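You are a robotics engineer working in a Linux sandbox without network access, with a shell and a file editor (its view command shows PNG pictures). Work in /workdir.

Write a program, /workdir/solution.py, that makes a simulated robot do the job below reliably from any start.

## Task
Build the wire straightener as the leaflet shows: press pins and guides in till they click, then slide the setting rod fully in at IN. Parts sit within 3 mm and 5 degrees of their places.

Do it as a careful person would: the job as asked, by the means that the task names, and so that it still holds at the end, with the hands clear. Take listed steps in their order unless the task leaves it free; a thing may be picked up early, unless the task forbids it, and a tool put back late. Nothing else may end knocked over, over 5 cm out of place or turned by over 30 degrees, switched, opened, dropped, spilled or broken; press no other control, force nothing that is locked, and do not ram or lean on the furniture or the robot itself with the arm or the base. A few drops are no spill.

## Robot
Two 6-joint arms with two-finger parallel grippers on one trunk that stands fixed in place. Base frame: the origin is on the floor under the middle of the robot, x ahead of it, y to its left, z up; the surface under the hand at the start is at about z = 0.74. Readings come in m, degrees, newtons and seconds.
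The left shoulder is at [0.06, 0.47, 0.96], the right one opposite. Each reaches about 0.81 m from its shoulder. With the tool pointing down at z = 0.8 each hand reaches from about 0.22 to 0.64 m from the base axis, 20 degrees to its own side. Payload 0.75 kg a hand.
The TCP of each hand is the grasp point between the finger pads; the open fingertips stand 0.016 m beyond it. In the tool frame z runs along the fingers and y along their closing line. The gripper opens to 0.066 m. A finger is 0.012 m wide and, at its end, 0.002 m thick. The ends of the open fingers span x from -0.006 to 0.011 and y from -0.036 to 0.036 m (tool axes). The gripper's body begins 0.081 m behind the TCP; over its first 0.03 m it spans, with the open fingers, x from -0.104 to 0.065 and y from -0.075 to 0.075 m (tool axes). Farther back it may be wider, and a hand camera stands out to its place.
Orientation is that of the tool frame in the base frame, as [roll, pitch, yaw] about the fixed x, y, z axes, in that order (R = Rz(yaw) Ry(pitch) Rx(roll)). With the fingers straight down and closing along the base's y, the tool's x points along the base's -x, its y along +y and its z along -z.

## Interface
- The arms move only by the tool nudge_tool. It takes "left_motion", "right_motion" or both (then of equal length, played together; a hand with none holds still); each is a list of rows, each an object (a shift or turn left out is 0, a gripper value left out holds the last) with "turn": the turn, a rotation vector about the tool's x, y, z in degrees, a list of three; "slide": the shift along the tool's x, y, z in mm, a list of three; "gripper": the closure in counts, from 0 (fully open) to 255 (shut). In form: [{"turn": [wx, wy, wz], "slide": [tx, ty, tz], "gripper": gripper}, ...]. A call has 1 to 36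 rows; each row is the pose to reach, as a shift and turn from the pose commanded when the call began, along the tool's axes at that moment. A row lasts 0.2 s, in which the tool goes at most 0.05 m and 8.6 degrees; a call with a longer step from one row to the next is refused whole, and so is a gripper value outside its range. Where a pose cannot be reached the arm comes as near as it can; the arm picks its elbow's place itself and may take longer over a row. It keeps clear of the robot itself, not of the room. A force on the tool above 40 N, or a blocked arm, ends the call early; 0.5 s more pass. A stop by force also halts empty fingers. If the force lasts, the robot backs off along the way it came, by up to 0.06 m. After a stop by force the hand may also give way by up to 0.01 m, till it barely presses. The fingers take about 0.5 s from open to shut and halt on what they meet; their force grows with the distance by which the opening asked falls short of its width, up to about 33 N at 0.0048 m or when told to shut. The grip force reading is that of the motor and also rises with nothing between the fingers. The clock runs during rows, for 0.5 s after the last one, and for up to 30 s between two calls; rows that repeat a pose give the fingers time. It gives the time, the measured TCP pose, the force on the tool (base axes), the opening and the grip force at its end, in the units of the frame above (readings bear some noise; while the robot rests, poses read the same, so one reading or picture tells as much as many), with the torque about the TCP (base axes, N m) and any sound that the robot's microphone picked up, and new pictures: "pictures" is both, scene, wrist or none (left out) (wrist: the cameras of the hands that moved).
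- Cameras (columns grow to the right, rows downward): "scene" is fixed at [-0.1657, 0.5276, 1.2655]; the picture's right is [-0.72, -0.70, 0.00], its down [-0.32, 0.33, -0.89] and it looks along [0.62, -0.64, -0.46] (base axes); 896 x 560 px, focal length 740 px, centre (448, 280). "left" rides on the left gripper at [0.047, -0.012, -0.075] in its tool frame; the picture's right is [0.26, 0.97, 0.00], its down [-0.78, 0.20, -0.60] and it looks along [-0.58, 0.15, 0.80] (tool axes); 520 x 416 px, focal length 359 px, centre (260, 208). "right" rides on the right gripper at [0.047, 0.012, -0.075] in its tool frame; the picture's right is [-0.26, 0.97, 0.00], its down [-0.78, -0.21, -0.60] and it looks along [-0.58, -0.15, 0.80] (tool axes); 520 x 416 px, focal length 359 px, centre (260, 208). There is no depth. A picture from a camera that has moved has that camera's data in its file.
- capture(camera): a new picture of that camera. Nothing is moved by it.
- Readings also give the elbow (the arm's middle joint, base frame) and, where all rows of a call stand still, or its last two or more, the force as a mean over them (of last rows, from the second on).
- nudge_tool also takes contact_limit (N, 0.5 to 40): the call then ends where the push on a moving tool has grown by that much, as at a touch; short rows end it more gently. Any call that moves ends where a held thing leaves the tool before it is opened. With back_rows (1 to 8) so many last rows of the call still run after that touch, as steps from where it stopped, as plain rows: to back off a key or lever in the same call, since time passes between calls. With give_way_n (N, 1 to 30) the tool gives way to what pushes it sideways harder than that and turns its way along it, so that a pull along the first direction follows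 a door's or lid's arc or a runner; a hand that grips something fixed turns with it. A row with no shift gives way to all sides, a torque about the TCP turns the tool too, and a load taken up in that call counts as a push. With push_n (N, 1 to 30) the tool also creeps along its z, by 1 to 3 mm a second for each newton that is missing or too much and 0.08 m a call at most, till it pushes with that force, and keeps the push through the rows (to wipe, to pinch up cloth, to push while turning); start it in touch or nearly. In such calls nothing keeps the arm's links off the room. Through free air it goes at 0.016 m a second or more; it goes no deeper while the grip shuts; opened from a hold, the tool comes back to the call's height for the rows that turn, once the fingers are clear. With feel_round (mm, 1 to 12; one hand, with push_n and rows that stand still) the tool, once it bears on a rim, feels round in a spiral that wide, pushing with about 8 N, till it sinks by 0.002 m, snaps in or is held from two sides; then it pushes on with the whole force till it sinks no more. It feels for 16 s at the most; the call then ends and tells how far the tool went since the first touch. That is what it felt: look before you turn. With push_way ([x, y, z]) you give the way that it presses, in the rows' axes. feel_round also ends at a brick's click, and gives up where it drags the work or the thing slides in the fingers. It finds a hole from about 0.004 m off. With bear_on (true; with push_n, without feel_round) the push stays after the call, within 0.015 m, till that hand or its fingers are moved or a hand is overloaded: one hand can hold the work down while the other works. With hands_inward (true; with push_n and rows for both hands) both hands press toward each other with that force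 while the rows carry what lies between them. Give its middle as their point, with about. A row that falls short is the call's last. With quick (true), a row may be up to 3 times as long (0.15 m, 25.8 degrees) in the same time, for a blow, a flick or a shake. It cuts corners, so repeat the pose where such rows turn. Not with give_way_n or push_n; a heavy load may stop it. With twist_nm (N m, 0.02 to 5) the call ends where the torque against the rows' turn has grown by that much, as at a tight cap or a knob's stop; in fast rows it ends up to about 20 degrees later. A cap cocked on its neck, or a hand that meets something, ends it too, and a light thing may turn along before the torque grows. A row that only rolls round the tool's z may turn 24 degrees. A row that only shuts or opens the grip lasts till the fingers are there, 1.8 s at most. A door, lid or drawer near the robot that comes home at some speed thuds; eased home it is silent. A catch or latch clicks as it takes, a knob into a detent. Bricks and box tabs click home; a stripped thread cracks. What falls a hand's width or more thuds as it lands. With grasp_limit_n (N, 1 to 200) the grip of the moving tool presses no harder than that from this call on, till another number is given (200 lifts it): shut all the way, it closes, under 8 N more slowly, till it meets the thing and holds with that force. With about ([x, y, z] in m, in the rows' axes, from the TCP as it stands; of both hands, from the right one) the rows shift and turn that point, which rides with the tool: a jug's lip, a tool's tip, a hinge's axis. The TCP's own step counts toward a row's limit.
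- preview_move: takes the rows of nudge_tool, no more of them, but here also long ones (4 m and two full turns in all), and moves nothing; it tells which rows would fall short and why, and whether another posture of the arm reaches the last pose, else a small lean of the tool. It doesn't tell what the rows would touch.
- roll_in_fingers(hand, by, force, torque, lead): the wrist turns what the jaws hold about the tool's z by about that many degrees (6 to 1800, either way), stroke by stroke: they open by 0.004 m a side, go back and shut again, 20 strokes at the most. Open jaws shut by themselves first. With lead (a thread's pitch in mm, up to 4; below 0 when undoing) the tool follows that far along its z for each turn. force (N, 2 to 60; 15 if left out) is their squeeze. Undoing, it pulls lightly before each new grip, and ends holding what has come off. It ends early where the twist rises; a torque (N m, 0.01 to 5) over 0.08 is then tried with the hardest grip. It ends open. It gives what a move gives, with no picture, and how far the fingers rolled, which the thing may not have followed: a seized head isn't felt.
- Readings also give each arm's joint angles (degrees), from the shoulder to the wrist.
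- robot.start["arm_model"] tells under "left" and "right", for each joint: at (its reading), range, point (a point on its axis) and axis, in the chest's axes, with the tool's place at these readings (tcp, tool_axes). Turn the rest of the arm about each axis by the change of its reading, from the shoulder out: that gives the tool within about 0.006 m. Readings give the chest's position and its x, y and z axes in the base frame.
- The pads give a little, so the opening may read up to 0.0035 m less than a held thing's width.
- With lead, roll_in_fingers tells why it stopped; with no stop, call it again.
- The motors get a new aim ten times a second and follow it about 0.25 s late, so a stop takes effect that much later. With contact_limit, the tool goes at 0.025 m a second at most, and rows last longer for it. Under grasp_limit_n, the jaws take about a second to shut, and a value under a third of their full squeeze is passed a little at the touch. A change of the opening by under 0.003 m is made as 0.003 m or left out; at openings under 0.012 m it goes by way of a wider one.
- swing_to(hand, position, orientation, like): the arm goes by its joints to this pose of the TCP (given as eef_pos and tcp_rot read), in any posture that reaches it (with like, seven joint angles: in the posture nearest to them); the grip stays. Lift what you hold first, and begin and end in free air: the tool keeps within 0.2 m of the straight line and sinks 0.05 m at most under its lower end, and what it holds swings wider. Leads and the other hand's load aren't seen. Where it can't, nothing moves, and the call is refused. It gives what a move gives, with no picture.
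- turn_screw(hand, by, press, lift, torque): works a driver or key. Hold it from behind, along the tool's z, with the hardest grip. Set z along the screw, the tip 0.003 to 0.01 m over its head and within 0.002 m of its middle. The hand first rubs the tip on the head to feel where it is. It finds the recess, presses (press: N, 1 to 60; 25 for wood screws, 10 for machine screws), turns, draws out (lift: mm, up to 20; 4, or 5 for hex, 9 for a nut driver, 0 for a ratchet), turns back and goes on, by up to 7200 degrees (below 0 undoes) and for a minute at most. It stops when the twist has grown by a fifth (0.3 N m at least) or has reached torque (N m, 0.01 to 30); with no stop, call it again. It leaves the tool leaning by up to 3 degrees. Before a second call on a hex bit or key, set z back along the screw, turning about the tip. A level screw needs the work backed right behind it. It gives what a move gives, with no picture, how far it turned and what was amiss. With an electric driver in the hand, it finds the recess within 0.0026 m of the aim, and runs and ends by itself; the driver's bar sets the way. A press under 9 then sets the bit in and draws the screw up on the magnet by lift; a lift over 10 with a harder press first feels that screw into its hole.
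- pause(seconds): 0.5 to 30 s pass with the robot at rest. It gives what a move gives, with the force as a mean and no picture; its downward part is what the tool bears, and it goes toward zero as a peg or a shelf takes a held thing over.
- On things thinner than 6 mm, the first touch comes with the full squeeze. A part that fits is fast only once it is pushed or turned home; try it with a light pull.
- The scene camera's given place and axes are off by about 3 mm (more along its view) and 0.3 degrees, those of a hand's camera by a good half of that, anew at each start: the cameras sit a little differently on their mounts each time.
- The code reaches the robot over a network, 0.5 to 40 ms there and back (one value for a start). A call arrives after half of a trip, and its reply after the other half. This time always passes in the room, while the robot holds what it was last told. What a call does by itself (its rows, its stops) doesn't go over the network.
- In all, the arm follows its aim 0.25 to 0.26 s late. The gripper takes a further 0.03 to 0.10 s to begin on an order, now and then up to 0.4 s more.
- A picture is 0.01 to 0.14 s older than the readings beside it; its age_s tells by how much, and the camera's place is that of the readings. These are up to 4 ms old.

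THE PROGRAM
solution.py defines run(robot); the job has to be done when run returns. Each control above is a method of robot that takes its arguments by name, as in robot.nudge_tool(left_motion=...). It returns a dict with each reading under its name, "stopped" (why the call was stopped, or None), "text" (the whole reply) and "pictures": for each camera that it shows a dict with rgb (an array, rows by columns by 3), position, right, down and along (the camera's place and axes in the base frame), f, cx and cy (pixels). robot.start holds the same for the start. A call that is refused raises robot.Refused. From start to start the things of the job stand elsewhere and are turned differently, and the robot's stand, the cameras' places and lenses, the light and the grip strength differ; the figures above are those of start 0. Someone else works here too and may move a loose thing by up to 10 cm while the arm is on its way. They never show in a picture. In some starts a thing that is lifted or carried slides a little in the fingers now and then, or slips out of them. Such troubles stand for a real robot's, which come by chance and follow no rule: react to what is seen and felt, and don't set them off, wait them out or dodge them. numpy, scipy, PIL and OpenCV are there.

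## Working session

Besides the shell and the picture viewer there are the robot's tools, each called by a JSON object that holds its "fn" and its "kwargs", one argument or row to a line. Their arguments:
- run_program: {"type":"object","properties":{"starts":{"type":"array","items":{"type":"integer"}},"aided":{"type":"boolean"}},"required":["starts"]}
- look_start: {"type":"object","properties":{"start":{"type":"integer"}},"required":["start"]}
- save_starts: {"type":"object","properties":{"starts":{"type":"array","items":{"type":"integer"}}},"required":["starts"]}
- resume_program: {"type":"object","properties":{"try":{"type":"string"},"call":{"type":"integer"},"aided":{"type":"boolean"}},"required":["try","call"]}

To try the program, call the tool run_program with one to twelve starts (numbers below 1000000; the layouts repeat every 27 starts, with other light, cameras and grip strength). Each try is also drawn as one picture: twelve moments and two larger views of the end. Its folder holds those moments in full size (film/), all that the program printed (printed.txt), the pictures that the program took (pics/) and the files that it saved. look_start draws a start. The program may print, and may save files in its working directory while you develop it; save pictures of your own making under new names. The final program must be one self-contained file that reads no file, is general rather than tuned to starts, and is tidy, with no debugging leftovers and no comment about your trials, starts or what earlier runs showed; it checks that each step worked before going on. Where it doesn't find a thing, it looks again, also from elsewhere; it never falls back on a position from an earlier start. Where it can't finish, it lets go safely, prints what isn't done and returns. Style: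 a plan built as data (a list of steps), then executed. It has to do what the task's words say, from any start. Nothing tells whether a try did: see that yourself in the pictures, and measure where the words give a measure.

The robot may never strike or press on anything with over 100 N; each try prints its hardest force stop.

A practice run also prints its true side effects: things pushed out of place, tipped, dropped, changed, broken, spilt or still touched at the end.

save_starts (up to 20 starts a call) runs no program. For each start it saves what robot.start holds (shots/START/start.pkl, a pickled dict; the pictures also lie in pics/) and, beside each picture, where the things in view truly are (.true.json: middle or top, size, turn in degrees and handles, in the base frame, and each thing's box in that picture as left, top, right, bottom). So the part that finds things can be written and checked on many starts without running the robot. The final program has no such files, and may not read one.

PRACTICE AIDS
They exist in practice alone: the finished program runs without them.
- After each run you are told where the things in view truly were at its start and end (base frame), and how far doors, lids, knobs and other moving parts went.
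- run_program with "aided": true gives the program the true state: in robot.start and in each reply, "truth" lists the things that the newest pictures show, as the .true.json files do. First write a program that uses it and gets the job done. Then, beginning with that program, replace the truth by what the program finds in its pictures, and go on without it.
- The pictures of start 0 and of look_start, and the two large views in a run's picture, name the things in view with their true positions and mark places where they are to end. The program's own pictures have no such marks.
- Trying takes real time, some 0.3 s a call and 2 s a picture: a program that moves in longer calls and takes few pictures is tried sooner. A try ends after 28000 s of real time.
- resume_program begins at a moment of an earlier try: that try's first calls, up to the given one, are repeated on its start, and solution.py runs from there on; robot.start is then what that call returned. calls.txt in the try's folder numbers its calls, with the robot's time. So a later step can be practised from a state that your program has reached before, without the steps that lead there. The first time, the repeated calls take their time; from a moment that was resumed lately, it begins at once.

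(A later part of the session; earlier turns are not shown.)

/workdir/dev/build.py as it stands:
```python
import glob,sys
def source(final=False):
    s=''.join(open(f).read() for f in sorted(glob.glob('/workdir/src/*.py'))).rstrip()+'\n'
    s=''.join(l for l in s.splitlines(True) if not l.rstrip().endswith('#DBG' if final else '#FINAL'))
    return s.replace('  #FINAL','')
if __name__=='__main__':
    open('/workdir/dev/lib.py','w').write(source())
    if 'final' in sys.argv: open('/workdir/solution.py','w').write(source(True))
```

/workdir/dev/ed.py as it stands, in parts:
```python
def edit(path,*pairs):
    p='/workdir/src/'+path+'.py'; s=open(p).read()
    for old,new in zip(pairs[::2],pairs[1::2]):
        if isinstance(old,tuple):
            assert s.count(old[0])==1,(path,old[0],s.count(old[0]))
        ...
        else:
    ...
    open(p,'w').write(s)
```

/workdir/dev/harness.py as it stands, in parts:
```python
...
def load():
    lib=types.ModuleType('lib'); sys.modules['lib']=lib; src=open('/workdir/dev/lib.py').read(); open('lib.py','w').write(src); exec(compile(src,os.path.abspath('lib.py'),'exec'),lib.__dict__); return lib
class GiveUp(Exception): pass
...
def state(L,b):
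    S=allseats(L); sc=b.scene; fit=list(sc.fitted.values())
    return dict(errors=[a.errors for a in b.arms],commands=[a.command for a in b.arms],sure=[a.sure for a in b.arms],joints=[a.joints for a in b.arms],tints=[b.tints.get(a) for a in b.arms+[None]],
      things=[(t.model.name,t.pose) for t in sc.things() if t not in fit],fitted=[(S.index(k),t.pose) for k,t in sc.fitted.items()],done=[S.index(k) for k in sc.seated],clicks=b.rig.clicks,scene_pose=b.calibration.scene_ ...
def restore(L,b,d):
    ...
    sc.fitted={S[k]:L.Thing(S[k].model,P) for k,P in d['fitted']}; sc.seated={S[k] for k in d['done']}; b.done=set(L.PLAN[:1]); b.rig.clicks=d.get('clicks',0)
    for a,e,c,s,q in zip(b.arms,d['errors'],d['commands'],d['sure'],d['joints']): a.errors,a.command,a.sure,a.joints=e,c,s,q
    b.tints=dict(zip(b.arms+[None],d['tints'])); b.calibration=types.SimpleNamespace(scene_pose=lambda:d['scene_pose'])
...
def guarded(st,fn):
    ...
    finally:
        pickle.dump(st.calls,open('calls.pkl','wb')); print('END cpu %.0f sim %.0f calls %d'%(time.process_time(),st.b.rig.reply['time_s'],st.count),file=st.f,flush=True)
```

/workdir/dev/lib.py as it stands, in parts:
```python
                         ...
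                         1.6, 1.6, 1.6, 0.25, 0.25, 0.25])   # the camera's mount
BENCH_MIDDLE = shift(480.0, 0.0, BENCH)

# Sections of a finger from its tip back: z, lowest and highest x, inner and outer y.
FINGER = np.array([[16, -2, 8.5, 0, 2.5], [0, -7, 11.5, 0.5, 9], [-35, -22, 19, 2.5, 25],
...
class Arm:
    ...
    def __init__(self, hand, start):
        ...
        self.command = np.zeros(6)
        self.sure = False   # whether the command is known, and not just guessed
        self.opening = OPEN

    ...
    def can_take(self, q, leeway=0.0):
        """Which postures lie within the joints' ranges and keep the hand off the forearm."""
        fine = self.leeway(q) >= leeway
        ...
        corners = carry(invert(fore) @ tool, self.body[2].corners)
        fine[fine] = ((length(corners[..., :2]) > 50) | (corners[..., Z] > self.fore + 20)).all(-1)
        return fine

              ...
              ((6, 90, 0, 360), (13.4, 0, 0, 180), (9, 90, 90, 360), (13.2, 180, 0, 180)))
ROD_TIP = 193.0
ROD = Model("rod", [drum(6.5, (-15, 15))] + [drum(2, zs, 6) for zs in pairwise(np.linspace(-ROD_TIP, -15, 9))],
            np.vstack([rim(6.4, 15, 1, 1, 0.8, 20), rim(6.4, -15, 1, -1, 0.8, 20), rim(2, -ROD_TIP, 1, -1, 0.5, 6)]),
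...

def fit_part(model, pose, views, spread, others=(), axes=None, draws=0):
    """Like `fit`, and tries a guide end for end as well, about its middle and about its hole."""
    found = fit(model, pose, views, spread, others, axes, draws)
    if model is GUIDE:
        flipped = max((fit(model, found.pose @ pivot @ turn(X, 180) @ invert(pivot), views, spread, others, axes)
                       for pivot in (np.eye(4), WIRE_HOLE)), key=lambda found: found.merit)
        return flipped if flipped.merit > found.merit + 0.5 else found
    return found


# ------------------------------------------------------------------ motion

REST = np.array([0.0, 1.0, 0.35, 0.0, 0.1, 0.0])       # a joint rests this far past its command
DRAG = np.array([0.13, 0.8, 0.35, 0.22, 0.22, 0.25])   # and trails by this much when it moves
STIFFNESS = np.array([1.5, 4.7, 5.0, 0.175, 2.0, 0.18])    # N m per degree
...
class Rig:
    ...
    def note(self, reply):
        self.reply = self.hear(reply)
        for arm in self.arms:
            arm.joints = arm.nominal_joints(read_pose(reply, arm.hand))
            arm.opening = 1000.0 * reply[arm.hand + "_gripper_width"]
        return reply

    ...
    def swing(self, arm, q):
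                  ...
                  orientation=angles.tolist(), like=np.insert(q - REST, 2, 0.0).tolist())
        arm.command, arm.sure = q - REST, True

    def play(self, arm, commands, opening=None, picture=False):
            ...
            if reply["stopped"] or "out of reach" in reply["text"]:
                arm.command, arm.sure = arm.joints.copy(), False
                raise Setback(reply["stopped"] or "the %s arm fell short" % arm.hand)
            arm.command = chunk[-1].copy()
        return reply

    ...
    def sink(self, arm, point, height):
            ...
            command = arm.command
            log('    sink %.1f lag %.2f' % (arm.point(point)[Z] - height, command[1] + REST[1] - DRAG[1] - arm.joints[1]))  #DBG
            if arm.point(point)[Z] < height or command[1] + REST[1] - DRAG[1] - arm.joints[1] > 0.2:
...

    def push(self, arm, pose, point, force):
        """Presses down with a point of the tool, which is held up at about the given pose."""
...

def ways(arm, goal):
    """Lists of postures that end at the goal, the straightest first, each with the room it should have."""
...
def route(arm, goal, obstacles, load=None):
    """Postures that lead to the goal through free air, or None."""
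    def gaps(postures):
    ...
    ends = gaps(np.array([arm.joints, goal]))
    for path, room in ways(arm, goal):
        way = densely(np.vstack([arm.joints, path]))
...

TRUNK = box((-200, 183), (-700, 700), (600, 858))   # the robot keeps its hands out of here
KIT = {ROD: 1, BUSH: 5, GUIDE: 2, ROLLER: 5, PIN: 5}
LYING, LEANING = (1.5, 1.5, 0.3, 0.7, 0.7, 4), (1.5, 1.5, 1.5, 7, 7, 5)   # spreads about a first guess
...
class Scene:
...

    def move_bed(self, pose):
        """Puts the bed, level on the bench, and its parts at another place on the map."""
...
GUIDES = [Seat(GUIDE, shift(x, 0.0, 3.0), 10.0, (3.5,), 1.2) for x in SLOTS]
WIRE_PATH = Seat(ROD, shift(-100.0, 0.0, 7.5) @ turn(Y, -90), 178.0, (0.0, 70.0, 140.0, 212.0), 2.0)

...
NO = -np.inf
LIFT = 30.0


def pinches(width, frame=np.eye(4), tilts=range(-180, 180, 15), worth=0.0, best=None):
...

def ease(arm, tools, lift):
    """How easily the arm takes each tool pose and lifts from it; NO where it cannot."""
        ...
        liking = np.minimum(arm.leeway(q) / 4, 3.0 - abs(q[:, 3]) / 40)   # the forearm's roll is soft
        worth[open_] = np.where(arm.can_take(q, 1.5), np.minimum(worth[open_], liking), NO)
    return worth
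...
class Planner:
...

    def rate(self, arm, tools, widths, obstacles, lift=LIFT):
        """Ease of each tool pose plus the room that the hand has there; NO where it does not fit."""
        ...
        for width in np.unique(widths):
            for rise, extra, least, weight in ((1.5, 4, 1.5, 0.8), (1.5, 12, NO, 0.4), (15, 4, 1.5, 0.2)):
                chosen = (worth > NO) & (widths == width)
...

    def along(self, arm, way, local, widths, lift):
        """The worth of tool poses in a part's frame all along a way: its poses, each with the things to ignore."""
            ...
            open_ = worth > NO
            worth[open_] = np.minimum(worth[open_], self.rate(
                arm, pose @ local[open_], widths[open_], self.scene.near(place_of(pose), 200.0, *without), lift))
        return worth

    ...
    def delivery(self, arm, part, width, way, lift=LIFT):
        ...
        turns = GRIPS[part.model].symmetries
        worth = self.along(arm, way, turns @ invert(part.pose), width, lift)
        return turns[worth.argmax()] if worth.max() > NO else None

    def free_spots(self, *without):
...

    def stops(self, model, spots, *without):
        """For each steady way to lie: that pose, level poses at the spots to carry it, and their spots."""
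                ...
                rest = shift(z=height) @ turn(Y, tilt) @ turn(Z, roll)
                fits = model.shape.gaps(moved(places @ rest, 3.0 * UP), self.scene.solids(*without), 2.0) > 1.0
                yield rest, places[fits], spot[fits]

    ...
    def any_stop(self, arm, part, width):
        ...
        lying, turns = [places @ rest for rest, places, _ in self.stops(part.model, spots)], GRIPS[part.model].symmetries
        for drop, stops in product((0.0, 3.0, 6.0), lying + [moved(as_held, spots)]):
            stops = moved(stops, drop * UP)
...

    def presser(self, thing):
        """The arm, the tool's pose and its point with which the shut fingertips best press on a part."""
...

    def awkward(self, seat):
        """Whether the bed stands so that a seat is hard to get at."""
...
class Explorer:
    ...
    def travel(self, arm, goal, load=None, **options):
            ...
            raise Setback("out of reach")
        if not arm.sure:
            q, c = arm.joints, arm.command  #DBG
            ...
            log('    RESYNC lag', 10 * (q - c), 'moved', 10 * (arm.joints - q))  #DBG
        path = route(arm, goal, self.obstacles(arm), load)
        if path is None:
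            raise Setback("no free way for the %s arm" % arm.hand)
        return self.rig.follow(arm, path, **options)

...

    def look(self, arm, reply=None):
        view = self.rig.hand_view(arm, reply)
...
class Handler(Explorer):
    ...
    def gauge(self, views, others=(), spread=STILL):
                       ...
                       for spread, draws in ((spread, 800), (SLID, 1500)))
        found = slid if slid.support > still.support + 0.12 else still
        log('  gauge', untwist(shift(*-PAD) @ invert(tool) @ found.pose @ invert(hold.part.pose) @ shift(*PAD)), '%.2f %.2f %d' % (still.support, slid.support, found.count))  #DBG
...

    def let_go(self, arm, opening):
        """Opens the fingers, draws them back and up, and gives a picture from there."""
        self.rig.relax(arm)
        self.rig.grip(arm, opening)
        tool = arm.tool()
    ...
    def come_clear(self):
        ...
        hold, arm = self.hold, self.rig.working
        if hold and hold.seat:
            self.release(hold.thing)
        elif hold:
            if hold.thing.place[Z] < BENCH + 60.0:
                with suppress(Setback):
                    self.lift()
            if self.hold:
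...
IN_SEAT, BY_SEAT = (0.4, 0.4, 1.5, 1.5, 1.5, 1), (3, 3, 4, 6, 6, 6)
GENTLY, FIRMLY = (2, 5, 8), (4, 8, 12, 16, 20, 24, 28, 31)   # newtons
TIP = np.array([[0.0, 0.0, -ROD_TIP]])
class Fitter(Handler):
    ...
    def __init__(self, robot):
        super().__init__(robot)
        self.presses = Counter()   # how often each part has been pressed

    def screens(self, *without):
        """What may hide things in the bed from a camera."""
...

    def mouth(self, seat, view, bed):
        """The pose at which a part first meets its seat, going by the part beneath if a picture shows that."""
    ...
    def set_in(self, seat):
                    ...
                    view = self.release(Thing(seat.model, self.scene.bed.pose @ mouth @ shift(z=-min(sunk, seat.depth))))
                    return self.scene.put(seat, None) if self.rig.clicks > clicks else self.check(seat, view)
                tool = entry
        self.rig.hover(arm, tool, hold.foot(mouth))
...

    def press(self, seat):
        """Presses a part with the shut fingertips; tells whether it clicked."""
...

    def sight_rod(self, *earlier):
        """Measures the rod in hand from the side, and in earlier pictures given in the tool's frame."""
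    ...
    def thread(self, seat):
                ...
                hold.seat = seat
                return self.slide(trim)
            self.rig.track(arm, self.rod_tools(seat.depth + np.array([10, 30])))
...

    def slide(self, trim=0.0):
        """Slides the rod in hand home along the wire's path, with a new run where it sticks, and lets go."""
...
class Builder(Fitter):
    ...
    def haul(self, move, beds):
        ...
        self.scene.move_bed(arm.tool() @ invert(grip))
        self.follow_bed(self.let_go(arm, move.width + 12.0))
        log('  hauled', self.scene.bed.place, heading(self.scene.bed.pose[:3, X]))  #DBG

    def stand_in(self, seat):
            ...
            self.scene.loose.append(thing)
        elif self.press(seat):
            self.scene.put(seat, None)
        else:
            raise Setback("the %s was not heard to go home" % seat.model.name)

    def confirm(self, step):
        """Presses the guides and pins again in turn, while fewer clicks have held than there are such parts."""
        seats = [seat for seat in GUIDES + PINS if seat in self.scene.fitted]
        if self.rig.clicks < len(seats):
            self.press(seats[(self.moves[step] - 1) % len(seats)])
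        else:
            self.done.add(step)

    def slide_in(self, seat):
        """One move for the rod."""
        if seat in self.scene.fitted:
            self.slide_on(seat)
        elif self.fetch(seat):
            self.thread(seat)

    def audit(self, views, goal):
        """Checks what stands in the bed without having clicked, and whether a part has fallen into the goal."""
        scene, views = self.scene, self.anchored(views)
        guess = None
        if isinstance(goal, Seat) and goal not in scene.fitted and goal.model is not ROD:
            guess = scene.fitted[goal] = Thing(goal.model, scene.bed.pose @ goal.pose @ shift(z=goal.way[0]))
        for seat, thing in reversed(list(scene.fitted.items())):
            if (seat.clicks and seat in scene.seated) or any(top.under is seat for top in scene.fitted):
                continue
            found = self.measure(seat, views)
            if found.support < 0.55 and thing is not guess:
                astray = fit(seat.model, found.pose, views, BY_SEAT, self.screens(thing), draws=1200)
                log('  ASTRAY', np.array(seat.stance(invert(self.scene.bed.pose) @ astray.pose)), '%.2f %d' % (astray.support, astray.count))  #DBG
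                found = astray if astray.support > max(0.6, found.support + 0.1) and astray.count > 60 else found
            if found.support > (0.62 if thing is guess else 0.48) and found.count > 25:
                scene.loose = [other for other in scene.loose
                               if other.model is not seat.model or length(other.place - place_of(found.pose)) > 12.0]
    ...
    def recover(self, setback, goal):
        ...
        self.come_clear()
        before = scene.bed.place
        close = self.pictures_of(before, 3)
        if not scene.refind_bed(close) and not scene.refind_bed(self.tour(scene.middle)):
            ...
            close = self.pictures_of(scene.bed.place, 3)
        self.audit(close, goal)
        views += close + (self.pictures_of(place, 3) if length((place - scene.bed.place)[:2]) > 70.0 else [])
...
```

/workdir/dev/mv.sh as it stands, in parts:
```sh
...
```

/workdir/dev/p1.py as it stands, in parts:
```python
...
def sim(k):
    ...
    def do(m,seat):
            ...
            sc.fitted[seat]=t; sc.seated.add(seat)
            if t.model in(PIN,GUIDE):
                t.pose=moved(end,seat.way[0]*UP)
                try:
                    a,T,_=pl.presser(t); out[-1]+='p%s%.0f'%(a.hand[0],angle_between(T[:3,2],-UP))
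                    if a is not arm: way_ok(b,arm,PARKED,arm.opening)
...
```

```bash
cd /workdir; export OMP_NUM_THREADS=1 OPENBLAS_NUM_THREADS=1; python dev/ov.py 021_start5 331:70 338:70 ; cat dev/ov.py; for n in 21 22; do dev/mv.sh 021_start5 $n | cut -c1-200; done; dev/mv.sh 021_start4 20 | cut -c1-200
```

```text
import sys,pickle,cv2,numpy as np,glob
# ov.py RUN n[:r] ... ; r=0 whole picture
d=sorted(glob.glob('/workdir/runs/%s*'%sys.argv[1]))[0]; ims=[]; S=416
for a in sys.argv[2:]:
    n,r=(list(map(int,a.split(':')))+[70])[:2]; tag,jpg,uv,ok,c=pickle.load(open(d+"/ov/%04d.pkl"%n,"rb"))[:5]; im=cv2.imdecode(jpg,1)
    if r==0: c=np.array(im.shape[1::-1])/2; r=im.shape[1]/2
    s=S/2/r; im=cv2.warpAffine(im,np.array([[s,0,(r-c[0])*s],[0,s,(r-c[1])*s]]),(S,S),flags=cv2.INTER_CUBIC)
    for p,g in zip((uv-c+r)*s,ok): cv2.circle(im,(int(round(p[0])),int(round(p[1]))),1,(0,255,0) if g else (255,0,255),-1)
    cv2.putText(im,'%d %s'%(n,tag),(3,15),0,.55,(0,255,255),2); ims.append(im)
k=min(4,len(ims)); ims+=[ims[0]*0]*(-len(ims)%k); cv2.imwrite('/workdir/dbg/a.png',np.vstack([np.hstack(ims[i:i+k]) for i in range(0,len(ims),k)]))

MOVE guide right [626.9 -248.5 746.0 ] [389.7 63.6 762.0 ] worth 14.6 tilt 15 t 1236 
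 refit guide [8.9 0.1 1.0 ] 0.81 67 #331
SETBACK Setback the guide lies otherwise than thought 
 refind bed [0.4 0.4 -0.1 0.1 -0.1 0.1] 0.69 1831 
 bed [0.2 0.2 1.1 0.1 -0.3 0.1] 0.72 581 #332
 bed [-0.2 0.1 0.4 -0.1 0.0 0.1] 0.69 624 #333
 bed [0.2 -0.6 0.1 0.3 -0.1 -0.0 ] 0.73 624 #334
 CHECK guide [1.9 0.8 1.1] 0.30 135 3 #335#336#337
REVIEW missing [0, 0, 0, 0, 0] bed [549.5 -123.4 762.0 ] -85.35 
POINT c837 t1267 ('guide', 15) done 16 


MOVE guide right [635.8 -248.4 746.4] [339.7 -136.4 746.0 ] worth 14.4 tilt 16 t 1267 
 refit guide [-9.2 0.3 0.1] 0.84 84 #338
SETBACK Setback the guide lies otherwise than thought 
 refind bed [-0.2 -0.2 -0.0 0.1 -0.1 0.0 ] 0.72 1852 
 bed [-0.0 -0.5 0.4 0.2 -0.0 -0.0 ] 0.75 580 #339
 bed [0.3 0.3 0.7 0.3 -0.2 -0.0 ] 0.72 618 #340
 bed [-0.2 -0.0 0.4 -0.0 -0.0 0.1] 0.73 654 #341
 CHECK guide [1.7 0.8 0.3] 0.29 202 3 #342#343#344
REVIEW missing [0, 0, 0, 0, 0] bed [549.2 -123.2 762.0 ] -85.32 
POINT c850 t1305 ('guide', 15) done 16 


MOVE guide right [494.7 -361.5 746.2] [413.3 -279.7 769.4] worth 11.9 tilt 44 t 1098 
 refit guide [0.9 -0.1 -0.8] 0.78 107 #246
 gripped 17.2 of 17.6 from 37.6 [1.2 0.9 -1.0 ] 
 gauge [1.0 0.2 -0.1 0.1 -0.2 -0.3] 0.18 0.20 82 #247
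 gauge [-5.3 -0.0 -2.3 -0.1 3.2 0.2] 0.33 0.87 14 #248
 sink 5.1 lag 0.01 | 3.6 lag -0.01 | 3.4 lag 0.17 | 0.7 lag -0.00 | 0.6 lag 0.20 | 0.4 lag 0.25
 refit guide [-4.2 -4.3 9.0 ] 0.48 61 #249
SETBACK Setback the guide lies otherwise than thought 
 refind bed [0.1 -0.2 -0.4 0.0 0.1 0.0 ] 0.66 1730 
 bed [-0.0 -0.1 -0.5 0.1 0.0 -0.1] 0.70 589 #250
 bed [0.1 0.6 -0.3 -0.4 0.1 0.0 ] 0.65 568 #251
 bed [0.0 -0.1 0.2 0.3 0.2 0.1] 0.67 571 #252
 CHECK guide [-7.5 1.0 178.2] 0.42 111 3 #253#254#255
 weeded guide [406.1 -282.8 778.4] 0.17 300 
 search [411.9 -276.7 766.0 ] 0.71 guide 0.66 324 
REVIEW missing [0, 0, 0, 0, 0] bed [500.7 -73.3 762.0 ] 57.91 
POINT c787 t1161 ('guide', 16) done 15 
```

View /workdir/dbg/a.png

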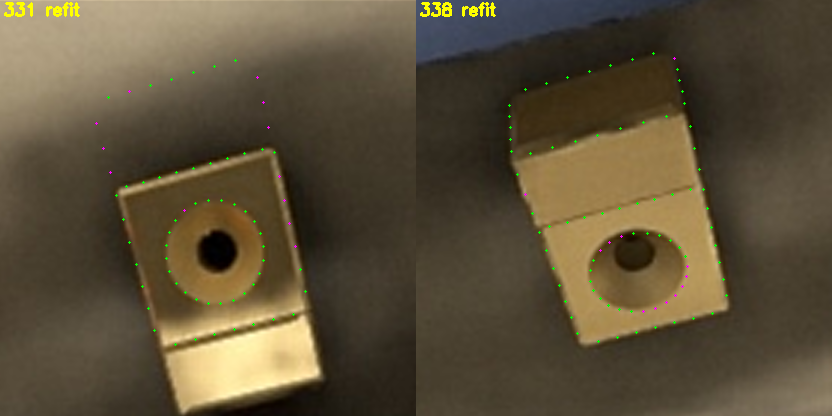

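```bash
cd /workdir; mkdir -p old/v20 && cp src/*.py old/v20/; cd dev; cat > /tmp/e1.py <<'EOF'
import sys; sys.path.insert(0,'/workdir/dev')
from ed import edit
edit('h_find','TRUNK = box((-200, 183), (-700, 700), (600, 858))   # the robot keeps its hands out of here\n','')
edit('b_arm',
'BENCH_MIDDLE = shift(480.0, 0.0, BENCH)\n','BENCH_MIDDLE = shift(480.0, 0.0, BENCH)\nTRUNK = box((-200, 183), (-700, 700), (600, 858))   # the robot keeps its arms out of here\n',
'        self.sure = False   # whether the command is known, and not just guessed\n','        self.reckoned = np.inf   # over how many calls the command has been reckoned since it was last known\n',
'''joints' ranges and keep the hand off the forearm."""''','''joints' ranges, and keep the hand off the forearm and the wrist off the trunk."""''',
'''        fine[fine] = ((length(corners[..., :2]) > 50) | (corners[..., Z] > self.fore + 20)).all(-1)
''','''        fine[fine] = (((length(corners[..., :2]) > 50) | (corners[..., Z] > self.fore + 20)).all(-1)
                      & (TRUNK.distance(place_of(tool) - self.reach * tool[:, :3, Z]) > 30.0))
''')
edit('f_motion',
'''        arm.command, arm.sure = q - REST, True
''','''        arm.command, arm.reckoned = q - REST, 0

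    def resync(self, arm):
        """Sets the command anew where it may have drifted from what was reckoned."""
        if arm.reckoned > 8:
            with suppress(Setback):
                self.swing(arm, arm.joints)
''',
'arm.command, arm.sure = arm.joints.copy(), False','arm.command, arm.reckoned = arm.joints.copy(), np.inf',
'            arm.command = chunk[-1].copy()\n','            arm.command, arm.reckoned = chunk[-1].copy(), arm.reckoned + 1\n',
('''            log('    sink %.1f lag''','    def push('),
'''            left, lag = arm.point(point)[Z] - height, command[1] + REST[1] - DRAG[1] - arm.joints[1]
            log('    sink %.1f lag %.2f' % (left, lag))  #DBG
            if left < 0.0 or lag > (0.2 if left < 5.0 else 0.5):
                break

''')
edit('e_models',
'ROD_TIP = 193.0\n','GUIDE_FOOT = lattice([0], (-5, 0, 5), (-8, -11))\nROD_TIP = 193.0\n',
('def fit_part(',None),
'''def fit_part(model, pose, views, spread, others=(), axes=None, draws=0):
    """Like `fit`, and tries a guide end for end as well, about its middle and about its hole."""
    def merit(found):
        foot = carry(found.pose, GUIDE_FOOT)
        paints = [paint for view in views for paint in view.paint_at(foot)[view.shows(foot, others)] if paint]
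        return found.merit + 3.0 * (paints.count(PAINT_NUMBERS["brass"]) + 1) / (len(paints) + 2)

    found = fit(model, pose, views, spread, others, axes, draws)
    if model is GUIDE:
        flipped = max((fit(model, found.pose @ pivot @ turn(X, 180) @ invert(pivot), views, spread, others, axes)
                       for pivot in (np.eye(4), WIRE_HOLE)), key=merit)
        return flipped if merit(flipped) > merit(found) + 0.5 else found
    return found
''')
edit('g_survey',
'def ways(arm, goal):','''def level_ways(arm, goal):
    """Lists of postures that take the tool to the goal along a straight line, the lowest first."""
    shares = np.linspace(0, 1, 7)
    poses = arm.tool(resampled([arm.joints, goal], shares))
    line = resampled(place_of(poses[[0, -1]]), shares)
    for lift in (0.0, 12.0, 25.0, 40.0, 60.0):
        line[:, Z] = place_of(poses[[0, -1]])[:, Z].max() + lift
        yield [*arm.joints_for(moved(poses, line - place_of(poses))), goal], 9.0


def ways(arm, goal):''',
'''"""Postures that lead to the goal through free air, or None."""''','''"""Postures that lead to the goal through free air, or None; a load is kept low."""''',
'for path, room in ways(arm, goal):','for path, room in chain(level_ways(arm, goal) if load else (), ways(arm, goal)):')
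edit('k_eyes',
('        if not arm.sure:','        path = route('),'        self.rig.resync(arm)\n',
'return self.rig.follow(arm, path, **options)','return self.rig.follow(arm, path, pace=0.55 if load else 1.0, **options)',
'''    def look(self, arm, reply=None):''','''    def park_both(self):
        for arm in sorted(self.arms, key=lambda arm: route(arm, PARKED, self.obstacles(arm)) is None):
            self.park(arm)

    def look(self, arm, reply=None):''')
edit('i_grips',
'(0.0, 70.0, 140.0, 212.0)','(42.0, 100.0, 156.0, 212.0)',
'def ease(arm, tools, lift):','def ease(arm, tools, lift, margin=MARGIN):',
'arm.can_take(q, 1.5), np.minimum','arm.can_take(q, margin), np.minimum',
'LIFT = 30.0\n','LIFT = 30.0\nMARGIN = 1.5       # kept to obstacles in mm, and to the ends of the joints in degrees\n',
('    def rate(self','            for rise, extra'),'''    def rate(self, arm, tools, widths, obstacles, lift=LIFT, margin=MARGIN):
        """Ease of each tool pose plus the room that the hand has there; NO where it does not fit."""
        worth = ease(arm, tools, lift, margin)
        widths = np.broadcast_to(widths, worth.shape)
        for width in np.unique(widths):
''',
'((1.5, 4, 1.5, 0.8), (1.5, 12, NO, 0.4), (15, 4, 1.5, 0.2))','((1.5, 4, margin, 0.8), (1.5, 12, NO, 0.4), (15, 4, margin, 0.2))',
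'def along(self, arm, way, local, widths, lift):','def along(self, arm, way, local, widths, lift, margin=MARGIN):',
'''            worth[open_] = np.minimum(worth[open_], self.rate(
                arm, pose @ local[open_], widths[open_], self.scene.near(place_of(pose), 200.0, *without), lift))
''','''            obstacles = self.scene.near(place_of(pose), 200.0, *without)
            worth[open_] = np.minimum(worth[open_], self.rate(arm, pose @ local[open_], widths[open_], obstacles, lift, margin))
''',
'''        worth = self.along(arm, way, turns @ invert(part.pose), width, lift)
        return turns[worth.argmax()] if worth.max() > NO else None
''','''        for margin in (MARGIN, -0.5):
            worth = self.along(arm, way, turns @ invert(part.pose), width, lift, margin)
            if worth.max() > NO:
                return turns[worth.argmax()]
        return None
''',
'''                fits = model.shape.gaps(moved(places @ rest, 3.0 * UP), self.scene.solids(*without), 2.0) > 1.0
''','''                fits = self.has_room(model, places @ rest, *without)
''',
'''    def stops(self, model''','''    def has_room(self, model, poses, *without):
        """Which poses leave a part clear of other things, with all of it over one top and away from the bench's edge."""
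        points = carry(poses, model.shape.points[::3])
        grounds = self.scene.ground(points)
        return ((grounds == grounds[:, :1]).all(-1) & self.scene.ours(points, 15.0).all(-1)
                & (model.shape.gaps(moved(poses, 3.0 * UP), self.scene.solids(*without), 2.0) > 1.0))

    def stops(self, model''',
'''        for drop, stops in product((0.0, 3.0, 6.0), lying + [moved(as_held, spots)]):''',
'''        as_held = moved(as_held, spots)
        for drop, stops in product((0.0, 3.0, 6.0), lying + [as_held[self.has_room(part.model, as_held)]]):''',
('    def presser(self','    def awkward('),'''    def presser(self, seat):
        """The arm, the tool's pose and its point with which the shut fingertips best press a part toward home."""
        thing = self.scene.fitted[seat]
        tilt, lean, spin = combinations(np.arange(0, 61, 10), np.arange(0, 360, 20), np.arange(0, 360, 20))
        local = turn(Z, lean) @ turn(Y, 180 - tilt) @ turn(Z, spin)
        heights = carry(local, FINGERTIP)[..., Z]
        low = np.exp(heights.min(-1, keepdims=True) - heights)
        tips = low @ FINGERTIP / low.sum(-1, keepdims=True)
        local = shift(z=seat.model.shape.points[:, Z].max()) @ local @ shift(*-tips.T)
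        way, tools, worth = [(thing.pose, thing), (self.scene.bed.pose @ seat.pose, thing)], thing.pose @ local, []
        for arm in self.arms:
            q = arm.joints_for(tools)
            twisting = np.cross(arm.frames(q)[1][:, :3, Z], tools[:, :3, Z]) @ thing.pose[:3, Z]   # the forearm's roll
            worth.append(self.along(arm, way, local, 0.0, LIFT) - tilt / 8
                         - np.nan_to_num(4.0 * abs(twisting) + abs(q - arm.joints).max(-1) / 100))
        if np.max(worth) == NO:
            raise Setback("the %s cannot be pressed" % thing.model.name)
        hand, best = divmod(np.argmax(worth), len(tools))
        return self.arms[hand], tools[best], tips[best]

''')
edit('h_find','''    def move_bed(self, pose):''','''    def left(self, seat):
        """How far from home the part in a seat stands."""
        return seat.stance(invert(self.bed.pose) @ self.fitted[seat].pose)[0]

    def move_bed(self, pose):''')
edit('m_work',
'found = slid if slid.support > still.support + 0.12 else still','found = slid if slid.support > still.support + 0.12 and slid.merit > still.merit and slid.count > 24 else still',
'(4, 8, 12, 16, 20, 24, 28, 31)','(4, 8, 12, 16, 20, 23, 26)',
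'''        if hold and hold.seat:
            self.release(hold.thing)
        elif hold:
''','''        if hold and hold.seat:
            self.release(hold.thing)
        elif hold:
            with suppress(Setback):
                self.park(self.other(hold.arm))
''',
'''        self.presses = Counter()   # how often each part has been pressed
''','''        self.presses = Counter()   # how often each part has been pressed
        self.clicked = set()       # the parts that were heard to go home
''',
'''                    return self.scene.put(seat, None) if self.rig.clicks > clicks else self.check(seat, view)
''','''                    if not self.heard_home(seat, clicks):
                        self.check(seat, view)
                    return
''',
'''    def mouth(self, seat, view, bed):''','''    def heard_home(self, seat, clicks):
        """Notes that a part is at home if there has been a click since there were so many; tells whether."""
        if self.rig.clicks > clicks:
            self.scene.put(seat, None)
            self.clicked.add(self.scene.fitted[seat])
        return self.rig.clicks > clicks

    def mouth(self, seat, view, bed):''',
('    def press(self, seat):','    def sight_rod('),'''    def reach_for(self, seat):
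        """Brings shut fingertips near a part in its seat; gives the arm, its pose at the touch and the point that touches."""
        arm, tool, tip = self.planner.presser(seat)
        self.aimed, grip = [(arm, tool)], invert(self.scene.bed.pose) @ tool
        self.presses[self.scene.fitted[seat]] += 1
        self.park(self.other(arm))
        self.rig.grip(arm, 36.0)
        bed = self.follow_bed(self.view_from(arm, self.standoff(arm, tool)))
        self.rig.grip(arm, 0.0)
        self.rig.glide(arm, moved(bed @ grip, 16.0 * (bed @ seat.pose)[:3, Z]), 0.2)
        return arm, bed @ grip, tip

    def press(self, seat):
        """Presses an upright part with the shut fingertips; tells whether it clicked."""
        height, clicks = self.scene.left(seat), self.rig.clicks
        arm, tool, tip = self.reach_for(seat)
        self.rig.hover(arm, tool, tip)
        self.rig.aim(arm, tool, tip, 1.0)
        self.rig.sink(arm, tip, carry(tool, tip[None])[0, Z] - height - 2.0)
        sunk = self.rig.bear_down(arm, tool, tip, height + 8.0, FIRMLY if seat.clicks else GENTLY)
        log('  PRESSED %.1f of %.1f' % (sunk, height), self.rig.clicks - clicks)  #DBG
        self.rig.relax(arm)
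        self.rig.glide(arm, moved(arm.tool(), 25.0 * UP), 0.2)
        return self.heard_home(seat, clicks)

    def push_home(self, seat):
        """Pushes the rod the last of its way with the shut fingertips, so that its tip is free to find the far guide."""
        left, out = self.scene.left(seat), (self.scene.bed.pose @ seat.pose)[:3, Z]
        arm, tool, tip = self.reach_for(seat)
        trim = self.rig.track(arm, moved(tool, np.outer([10, 6, 3], out)))
        for goal in np.linspace(0.0, left + 1.5 + self.presses[self.scene.fitted[seat]], int(left / 5) + 3)[1:]:
            trim = self.rig.track(arm, [moved(tool, -goal * out)], trim)
            gone = (carry(tool, tip[None])[0] - arm.point(tip)) @ out
            log('  PUSH %.1f %.1f of %.1f' % (goal, gone, left), self.rig.reply[arm.hand + '_ft_force'] @ out)  #DBG
            if gone < goal - 6.0:
                break
        self.scene.put(seat, max(left - gone, 0.0))
        self.check(seat, self.let_go(arm, 36.0, 10.0 * out))

''',
'''    def let_go(self, arm, opening):
        """Opens the fingers, draws them back and up, and gives a picture from there."""
        self.rig.relax(arm)
''','''    def let_go(self, arm, opening, away=None):
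        """Opens the fingers, after a step away if one is given, draws them back and up, and gives a picture from there."""
        self.rig.relax(arm)
        if away is not None:
            self.rig.glide(arm, moved(arm.tool(), away), 0.15)
''',
('    def slide(self, trim=0.0):',None),'''    def slide(self, run_ups, trim=0.0):
        """Slides the rod in hand between the rollers, with a new run where it sticks, and lets go short of the far guide."""
        hold, left, last = self.hold, self.rod_left(), WIRE_PATH.way[0]
        for run_up in run_ups:
            if run_up:
                left = min(max(left, last) + run_up, WIRE_PATH.depth - 10.0)
                trim = self.rig.track(hold.arm, self.rod_tools([left]))
            before = np.inf
            while last + 6.0 < left < before - 1.0:
                trim = self.rig.track(hold.arm, self.rod_tools(np.linspace(left, max(left - 32.0, last), 3)[1:]), trim)
                left, before = self.rod_left(), left
            if left < last + 6.0:
                break
        self.check(hold.seat, self.release(hold.thing))
        self.park(self.other(hold.arm))

    def slide_anew(self, seat):
        """Takes the rod again where it sticks in the bed, draws it back a little and slides it in."""
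        thing = self.scene.fitted[seat]
        move = self.planner.regrip(thing, [(thing.pose, thing), (self.planner.way_into(seat)[0][0], thing)])
        if move.worth == NO:
            self.presses[thing] = 0
            raise Setback("the rod cannot be taken again")
        self.hold = self.grasp(move, self.refit)
        self.hold.seat, self.hold.part.pose = seat, invert(move.arm.tool()) @ thing.pose
        self.scene.forget(thing)
        self.watch_rod(self.scene.bed.pose[:3, Y])
        self.slide((15.0, 25.0))
''',
'return self.slide(trim)','return self.slide((0.0, 10.0, 20.0), trim)')
edit('z_run',
'''        self.follow_bed(self.let_go(arm, move.width + 12.0))
''','''        self.let_go(arm, move.width + 12.0)
        self.find_bed()
''',
'''        elif self.press(seat):
            self.scene.put(seat, None)
        else:
''','''        elif not self.press(seat):
''',
('    def confirm(self, step):','    def audit('),'''    def confirm(self, step):
        """Presses guides and pins again, the doubtful ones first, while fewer clicks have held than there are such parts."""
        fitted = self.scene.fitted
        seats = [seat for seat in GUIDES[::-1] + PINS if seat in fitted]
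        if self.rig.clicks < len(seats):
            seat = min(seats, key=lambda seat: self.moves[step, seat] + 2 * (fitted[seat] in self.clicked))
            self.moves[step, seat] += 1
            self.press(seat)
        else:
            self.done.add(step)

    def slide_in(self, seat):
        """One move for the rod."""
        thing = self.scene.fitted.get(seat)
        if thing is None:
            if self.fetch(seat):
                self.thread(seat)
        elif self.presses[thing] >= 3 or self.scene.left(seat) > seat.way[1]:
            self.slide_anew(seat)
        else:
            self.push_home(seat)

    def find_bed(self):
        """Looks for the bed from several sides, and all over the bench if need be; gives close pictures of it."""
        scene, before = self.scene, self.scene.bed.place
        views = self.pictures_of(before, 3)
        if not scene.refind_bed(views) and not scene.refind_bed(self.tour(scene.middle)):
            raise Setback("the bed is not to be seen")
        return self.pictures_of(scene.bed.place, 3) if length(scene.bed.place - before) > 30.0 else views

''',
('        before = scene.bed.place\n        close =','        self.audit(close'),'''        if not any(map(parked, self.arms)):
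            self.park_both()
        close = self.find_bed()
''',
'''                for arm in self.arms:
                    self.park(arm)
                return
''','''                return self.park_both()
''')
EOF
python /tmp/e1.py
sed -i 's/sure=\[a.sure for a in b.arms\]/sure=[a.reckoned for a in b.arms]/; s/a.errors,a.command,a.sure,a.joints=e,c,s,q/a.errors,a.command,a.reckoned,a.joints=e,c,99,q/' harness.py
sed -i "s/print('END cpu %.0f sim %.0f calls %d'%(time.process_time(),st.b.rig.reply\['time_s'\],st.count)/print('END cpu %.0f sim %.0f calls %d rss %d'%(time.process_time(),st.b.rig.reply['time_s'],st.count,__import__('resource').getrusage(0).ru_maxrss\/1024)/" harness.py; grep -n "END cpu" harness.py | cut -c1-250
sed -i 's/a,T,_=pl.presser(t)/a,T,_=pl.presser(seat)/; s/if t.model in(PIN,GUIDE):/if t.model in(PIN,GUIDE,ROD):/; s/t.pose=moved(end,seat.way\[0\]\*UP)/t.pose=end@shift(z=seat.way[0])/' p1.py
python build.py; export OMP_NUM_THREADS=1 OPENBLAS_NUM_THREADS=1
cat > /tmp/t1.py <<'EOF'
import sys; sys.path.insert(0,'/workdir/dev')
from vw import *
for run,n,call in(('021_start5',331,830),('021_start5',338,845),('021_start4',246,760)):
    b=builder(run,call); v=getview(run,n); v.tint=b.tints[b.arms[v.d['hand']=='right']]; P=v.d['pose']
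    for Q in (P,P@WIRE_HOLE@turn(X,180)@invert(WIRE_HOLE),P@turn(X,180)):
        f=fit_part(GUIDE,Q,[v],(2,2,.6,1.5,1.5,4),[],draws=400); foot=carry(f.pose,GUIDE_FOOT)
        print(run,n,'%.0f'%angle_between(f.pose[:3,2],P[:3,2]),'%.2f %d'%(f.support,f.count),v.paint_at(foot),v.shows(foot))
EOF
python /tmp/t1.py
```

```text
85:        pickle.dump(st.calls,open('calls.pkl','wb')); print('END cpu %.0f sim %.0f calls %d rss %d'%(time.process_time(),st.b.rig.reply['time_s'],st.count,__import__('resource').getrusage(0).ru_maxrss/1024),file=st.f,flush=True)
021_start5 331 178 0.79 67 [5 5 5 5 5 5] [ True  True  True  True  True  True]
021_start5 331 179 0.79 67 [5 5 5 5 5 5] [ True  True  True  True  True  True]
021_start5 331 179 0.78 67 [5 5 5 5 5 5] [ True  True  True  True  True  True]
021_start5 338 0 0.87 84 [5 5 5 5 5 5] [ True  True  True  True  True  True]
021_start5 338 1 0.81 84 [5 5 5 5 5 5] [ True  True  True  True  True  True]
021_start5 338 3 0.80 84 [5 5 5 5 5 5] [ True  True  True  True  True  True]
021_start4 246 0 0.73 108 [5 5 5 5 5 5] [ True  True  True  True  True  True]
021_start4 246 1 0.72 108 [5 5 5 5 5 5] [ True  True  True  True  True  True]
021_start4 246 0 0.72 108 [5 5 5 5 5 5] [ True  True  True  True  True  True]
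```

```bash
cd /workdir; export OMP_NUM_THREADS=1 OPENBLAS_NUM_THREADS=1; python dev/ov.py 021_start4 246:90 247:90 248:90 249:90; cd dev; (timeout 550 python p1.py 0 1 2 3 4 5 6 7 8 > /tmp/pa.txt 2>&1 &  timeout 550 python p1.py 9 10 11 12 13 14 16 20 25 > /tmp/pb.txt 2>&1; wait); cat /tmp/pa.txt /tmp/pb.txt
```

```text
0 44s 4 bL45/15 bR35/18 bR35/15 bR32/11 bL*30/13 rL46/12 rR34/14 rL35/14 rL39/9 rL30/14 pR34/16pr40 pR35/18pr30 pL39/17pl30 pL39/15pr20 pR26/13pl20 (-inf) Hl-56 (5.6) gR>*1/14 (5.6) gR>45/16 (5.6) gR35/15pr30 (9.5) gR>45/14 (9.5) gR40/13pl10 (8.8) roL19/19<39>pl53
1 37s 3 bR35/18 bL40/16 bL46/15 bL40/17 bL45/11 rR34/14 rL46/12 rL>20/17 rR20/15 rL41/14 rL40/7 pR35/18pr30 pR44/18pr30 pR20/19pr20 pR29/16pr20 pR30/11pr0 (-inf) Hr-126 (5.4) gR>2/19 (5.4) gL40/15pl40 (9.6) gR30/16pr0 (-inf) Hr-90 (9.1) roL18/19<77>pl60
2 62s 3 bR5/20 bR15/19 bL25/19 bL40/18 bL35/16 rL23/15 rL41/14 rL24/15 rL44/11 rL30/12 pR5/20pr0 pR29/15pr10 pR35/15pr20 pR25/13pr0 pR>*23/20 pR49/18pr10 (10.0) gR30/10pr0 (8.8) gR>0/16 (8.8) gR40/14pl10 (9.2) roL18/19<84>pl60
3 38s 2 bR35/17 bL31/18 bL20/19 bL35/17 bL25/17 rL41/14 rL29/15 rL20/16 rL29/14 rL30/12 pR35/18pr30 pR29/16pl30 pL45/15pl20 pR30/18pl20 pR31/15pl10 (6.7) gR>1/18 (6.7) gR40/12pr20 (9.1) !!no grip takes a guide to its seat!! (9.3) roL18/19<37>pl60
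4 45s 4 bR35/18 bR25/19 bR25/19 bL>25/22 bR20/19 bL44/15 rR11/17 rR41/11 rL21/14 rL>30/18 rR15/16 rL44/12 pR35/18pr30 pR20/19pr20 pR35/17pr20 pR44/16pr10 pR30/14pr0 (-inf) Hr64 (-inf) Hr90 (10.0) gR>0/18 (10.0) gR45/12pr0 (6.4) gR>30/14 (6.4) gL45/12pl30 (-inf) !!no grip takes a rod to its seat!!
5 45s 5 bR36/18 bR26/19 bR9/19 bR45/14 bR55/10[0.85 0.44 290] rR30/14 rR19/15 rR9/16 rR40/12 rL>25/17 rR10/15 pR35/18pr30 pR19/19pr20 pR10/20pr10 pR21/13pr20 pR>30/17 pR49/18pr10 (-inf) Hr-93 (5.2) gR>29/15 (5.2) gR20/15pr20 (10.0) gR>15/16 (10.0) gR30/11pr0 (8.7) roL22/18<86>pl53
6 37s 2 bL40/18 bL25/18 bL15/19[0.97 0.44 290] bL25/18 bL60/15 rL35/13 rL25/15 rL20/15 rL26/14 rL14/15 pR35/18pr30 pL45/17pl20 pL34/16pl10 pR35/18pl20 pL29/16pl10 (6.6) gR31/16pr20 (9.4) gR>34/17 (9.4) gL20/18pl0 (9.3) roL18/19<37>pl60
7 50s 5 bL20/19[0.96 0.44 290] bL15/19 bL4/20 bL24/19 bL30/13 rL51/16 rL9/16 rL5/16 rL31/14 rL31/12 pL20/19pl20 pL30/19pl10 pL34/16pl0 pR>4/21 pL49/17pl10 pR>15/21 pL59/17pl0 (5.0) gR>*45/11 (5.0) gL45/13pl20 (9.9) gR>0/18 (9.9) gL30/12pl0 (9.3) roL25/19<28>pl60
8 44s 3 bL40/18 bL25/19 bL40/16 bL35/16 bR*35/13 rL51/16 rL24/15 rR19/15 rR24/14 rL10/16 pR39/17pr30 pR39/17pl20 pR29/15pr20 pR30/15pr20 pL>39/16 pL59/18pl10 (-inf) Hr94 (9.7) gR>0/18 (9.7) gR45/12pr0 (9.5) gR>*1/12 (9.5) gL45/11pl0 (-inf) Hr90 (-inf) !!no grip takes a rod to its seat!!
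9 41s 5 bR30/18 bL40/17 bL30/18 bR40/15 bR>5/17 bR35/18 rR29/15 rL40/14 rL26/15 rL40/11 rL>*30/13 rL30/14 pR25/19pr30 pR40/18pr40 pR25/14pl20 pR19/10pr20 pR>*11/19 pR44/18pl20 (8.2) gR30/11pr10 (8.3) gR>*30/13 (8.3) gL30/13pl10 (9.2) roL18/19<37>pl60
10 40s 6 bL41/17 bL39/17 bL30/19 bR40/17 bL34/18 rL41/14 rL40/12 rL30/15 rL45/11 rL30/13 pR>40/20 pL34/16pl40 pR25/14pl40 pR>40/19 pL34/16pl20 pR40/17pr40 pR>15/20 pL44/17pl30 (5.6) gR>4/19 (5.6) gL35/15pl30 (7.7) gR>*29/12 (7.7) gR50/11pr30 (-inf) Hl-102 (9.2) roL18/19<67>pl53
11 56s 4 bL40/17 bR30/18 bR20/19 bL34/17 bL50/14 rL40/14 rL45/11 rL>30/17 rR20/15 rL40/13 rL46/8 pR40/17pr40 pR30/18pr30 pR15/19pr20 pR24/16pr30 pR49/15pr20 (5.0) gR>*31/9 (5.0) gL35/15pl30 (9.4) gR>0/18 (9.4) gR40/12pr10 (9.3) roL18/19<83>pl53
12 46s 3 clear: rL>*46/9 bL35/18 bL25/19 bL15/19[0.96 0.44 290] bL25/17 bL30/12 rL40/14 rL31/15 rL19/15 rL24/14 rL15/15 pR35/18pr30 pL44/17pl20 pL29/16pl10 pR30/18pl20 pR34/16pl10 (6.8) gR41/16pr20 (9.4) gR>1/17 (9.4) gL30/12pl10 (9.3) roL18/19<37>pl60
13 36s 2 bR15/19 bL30/18 bL15/19 bL30/18 bL15/19 rR16/15 rL55/16 rL20/15 rL30/13 rL21/15 pR15/19pr10 pR25/19pr20 pR35/18pl10 pR41/16pr10 pR44/15pl10 (9.4) gR30/11pr0 (9.5) gR>0/16 (9.5) gL30/11pl0 (9.1) roL18/19<54>pl60
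14 31s 2 bR35/17 bL40/16 bL35/18 bL*40/12 bR*50/10 rR36/14 rL17/16 rL34/14 rL45/11 rL30/13 pR35/18pr30 pL29/16pl40 pR50/14pl30 pR45/15pr30 pR27/10pl30 (5.8) gR35/11pr20 (7.2) gR>0/17 (7.2) gL35/12pl20 (9.3) roL18/19<36>pl60
16 34s 4 bR35/18 bL35/17 bL40/16 bL25/19 bR46/10 rL20/14 rL35/14 rR45/11 rL20/15 rL29/8 pR30/18pr30 pR35/18pr30 pR26/14pr20 pR42/13pl20 pR>4/21 pR44/18pl20 (5.7) gR>46/13 (5.7) gR55/12pr20 (9.5) gR>0/14 (9.5) gL40/9pl10 (9.0) roL17/19<34>pl50
20 44s 4 bR1/20 bR10/20[0.97 0.44 290] bR20/19 bR40/15!post bR*25/13 rR20/15 rR40/12 rR36/12 rL>5/18 rR10/16 rL>35/17 rR5/15 pR0/20pr0 pR54/18pr10 pR29/16[0.67 0.62 290]pr10 pR24/16!postpr0 pR30/15pr0 (9.9) gR30/11pr0 (6.9) gR>*30/12 (6.9) gR15/17pr10 (7.9) roL27/18<77>pl53
25 41s 4 bR40/17 bL30/18 bL21/19 bR40/13 bR>5/20 bL20/19 rL0/16 rL7/18 rL20/15 rL40/12 rL41/12 pR40/18pr40 pR34/17pl30 pR24/14pl20 pR34/18pl30 pR34/16pl20 (5.1) gR>16/16 (5.1) gR40/13pr30 (9.4) gR>2/17 (9.4) gL40/11pl10 (9.1) roL18/19<34>pl60
```

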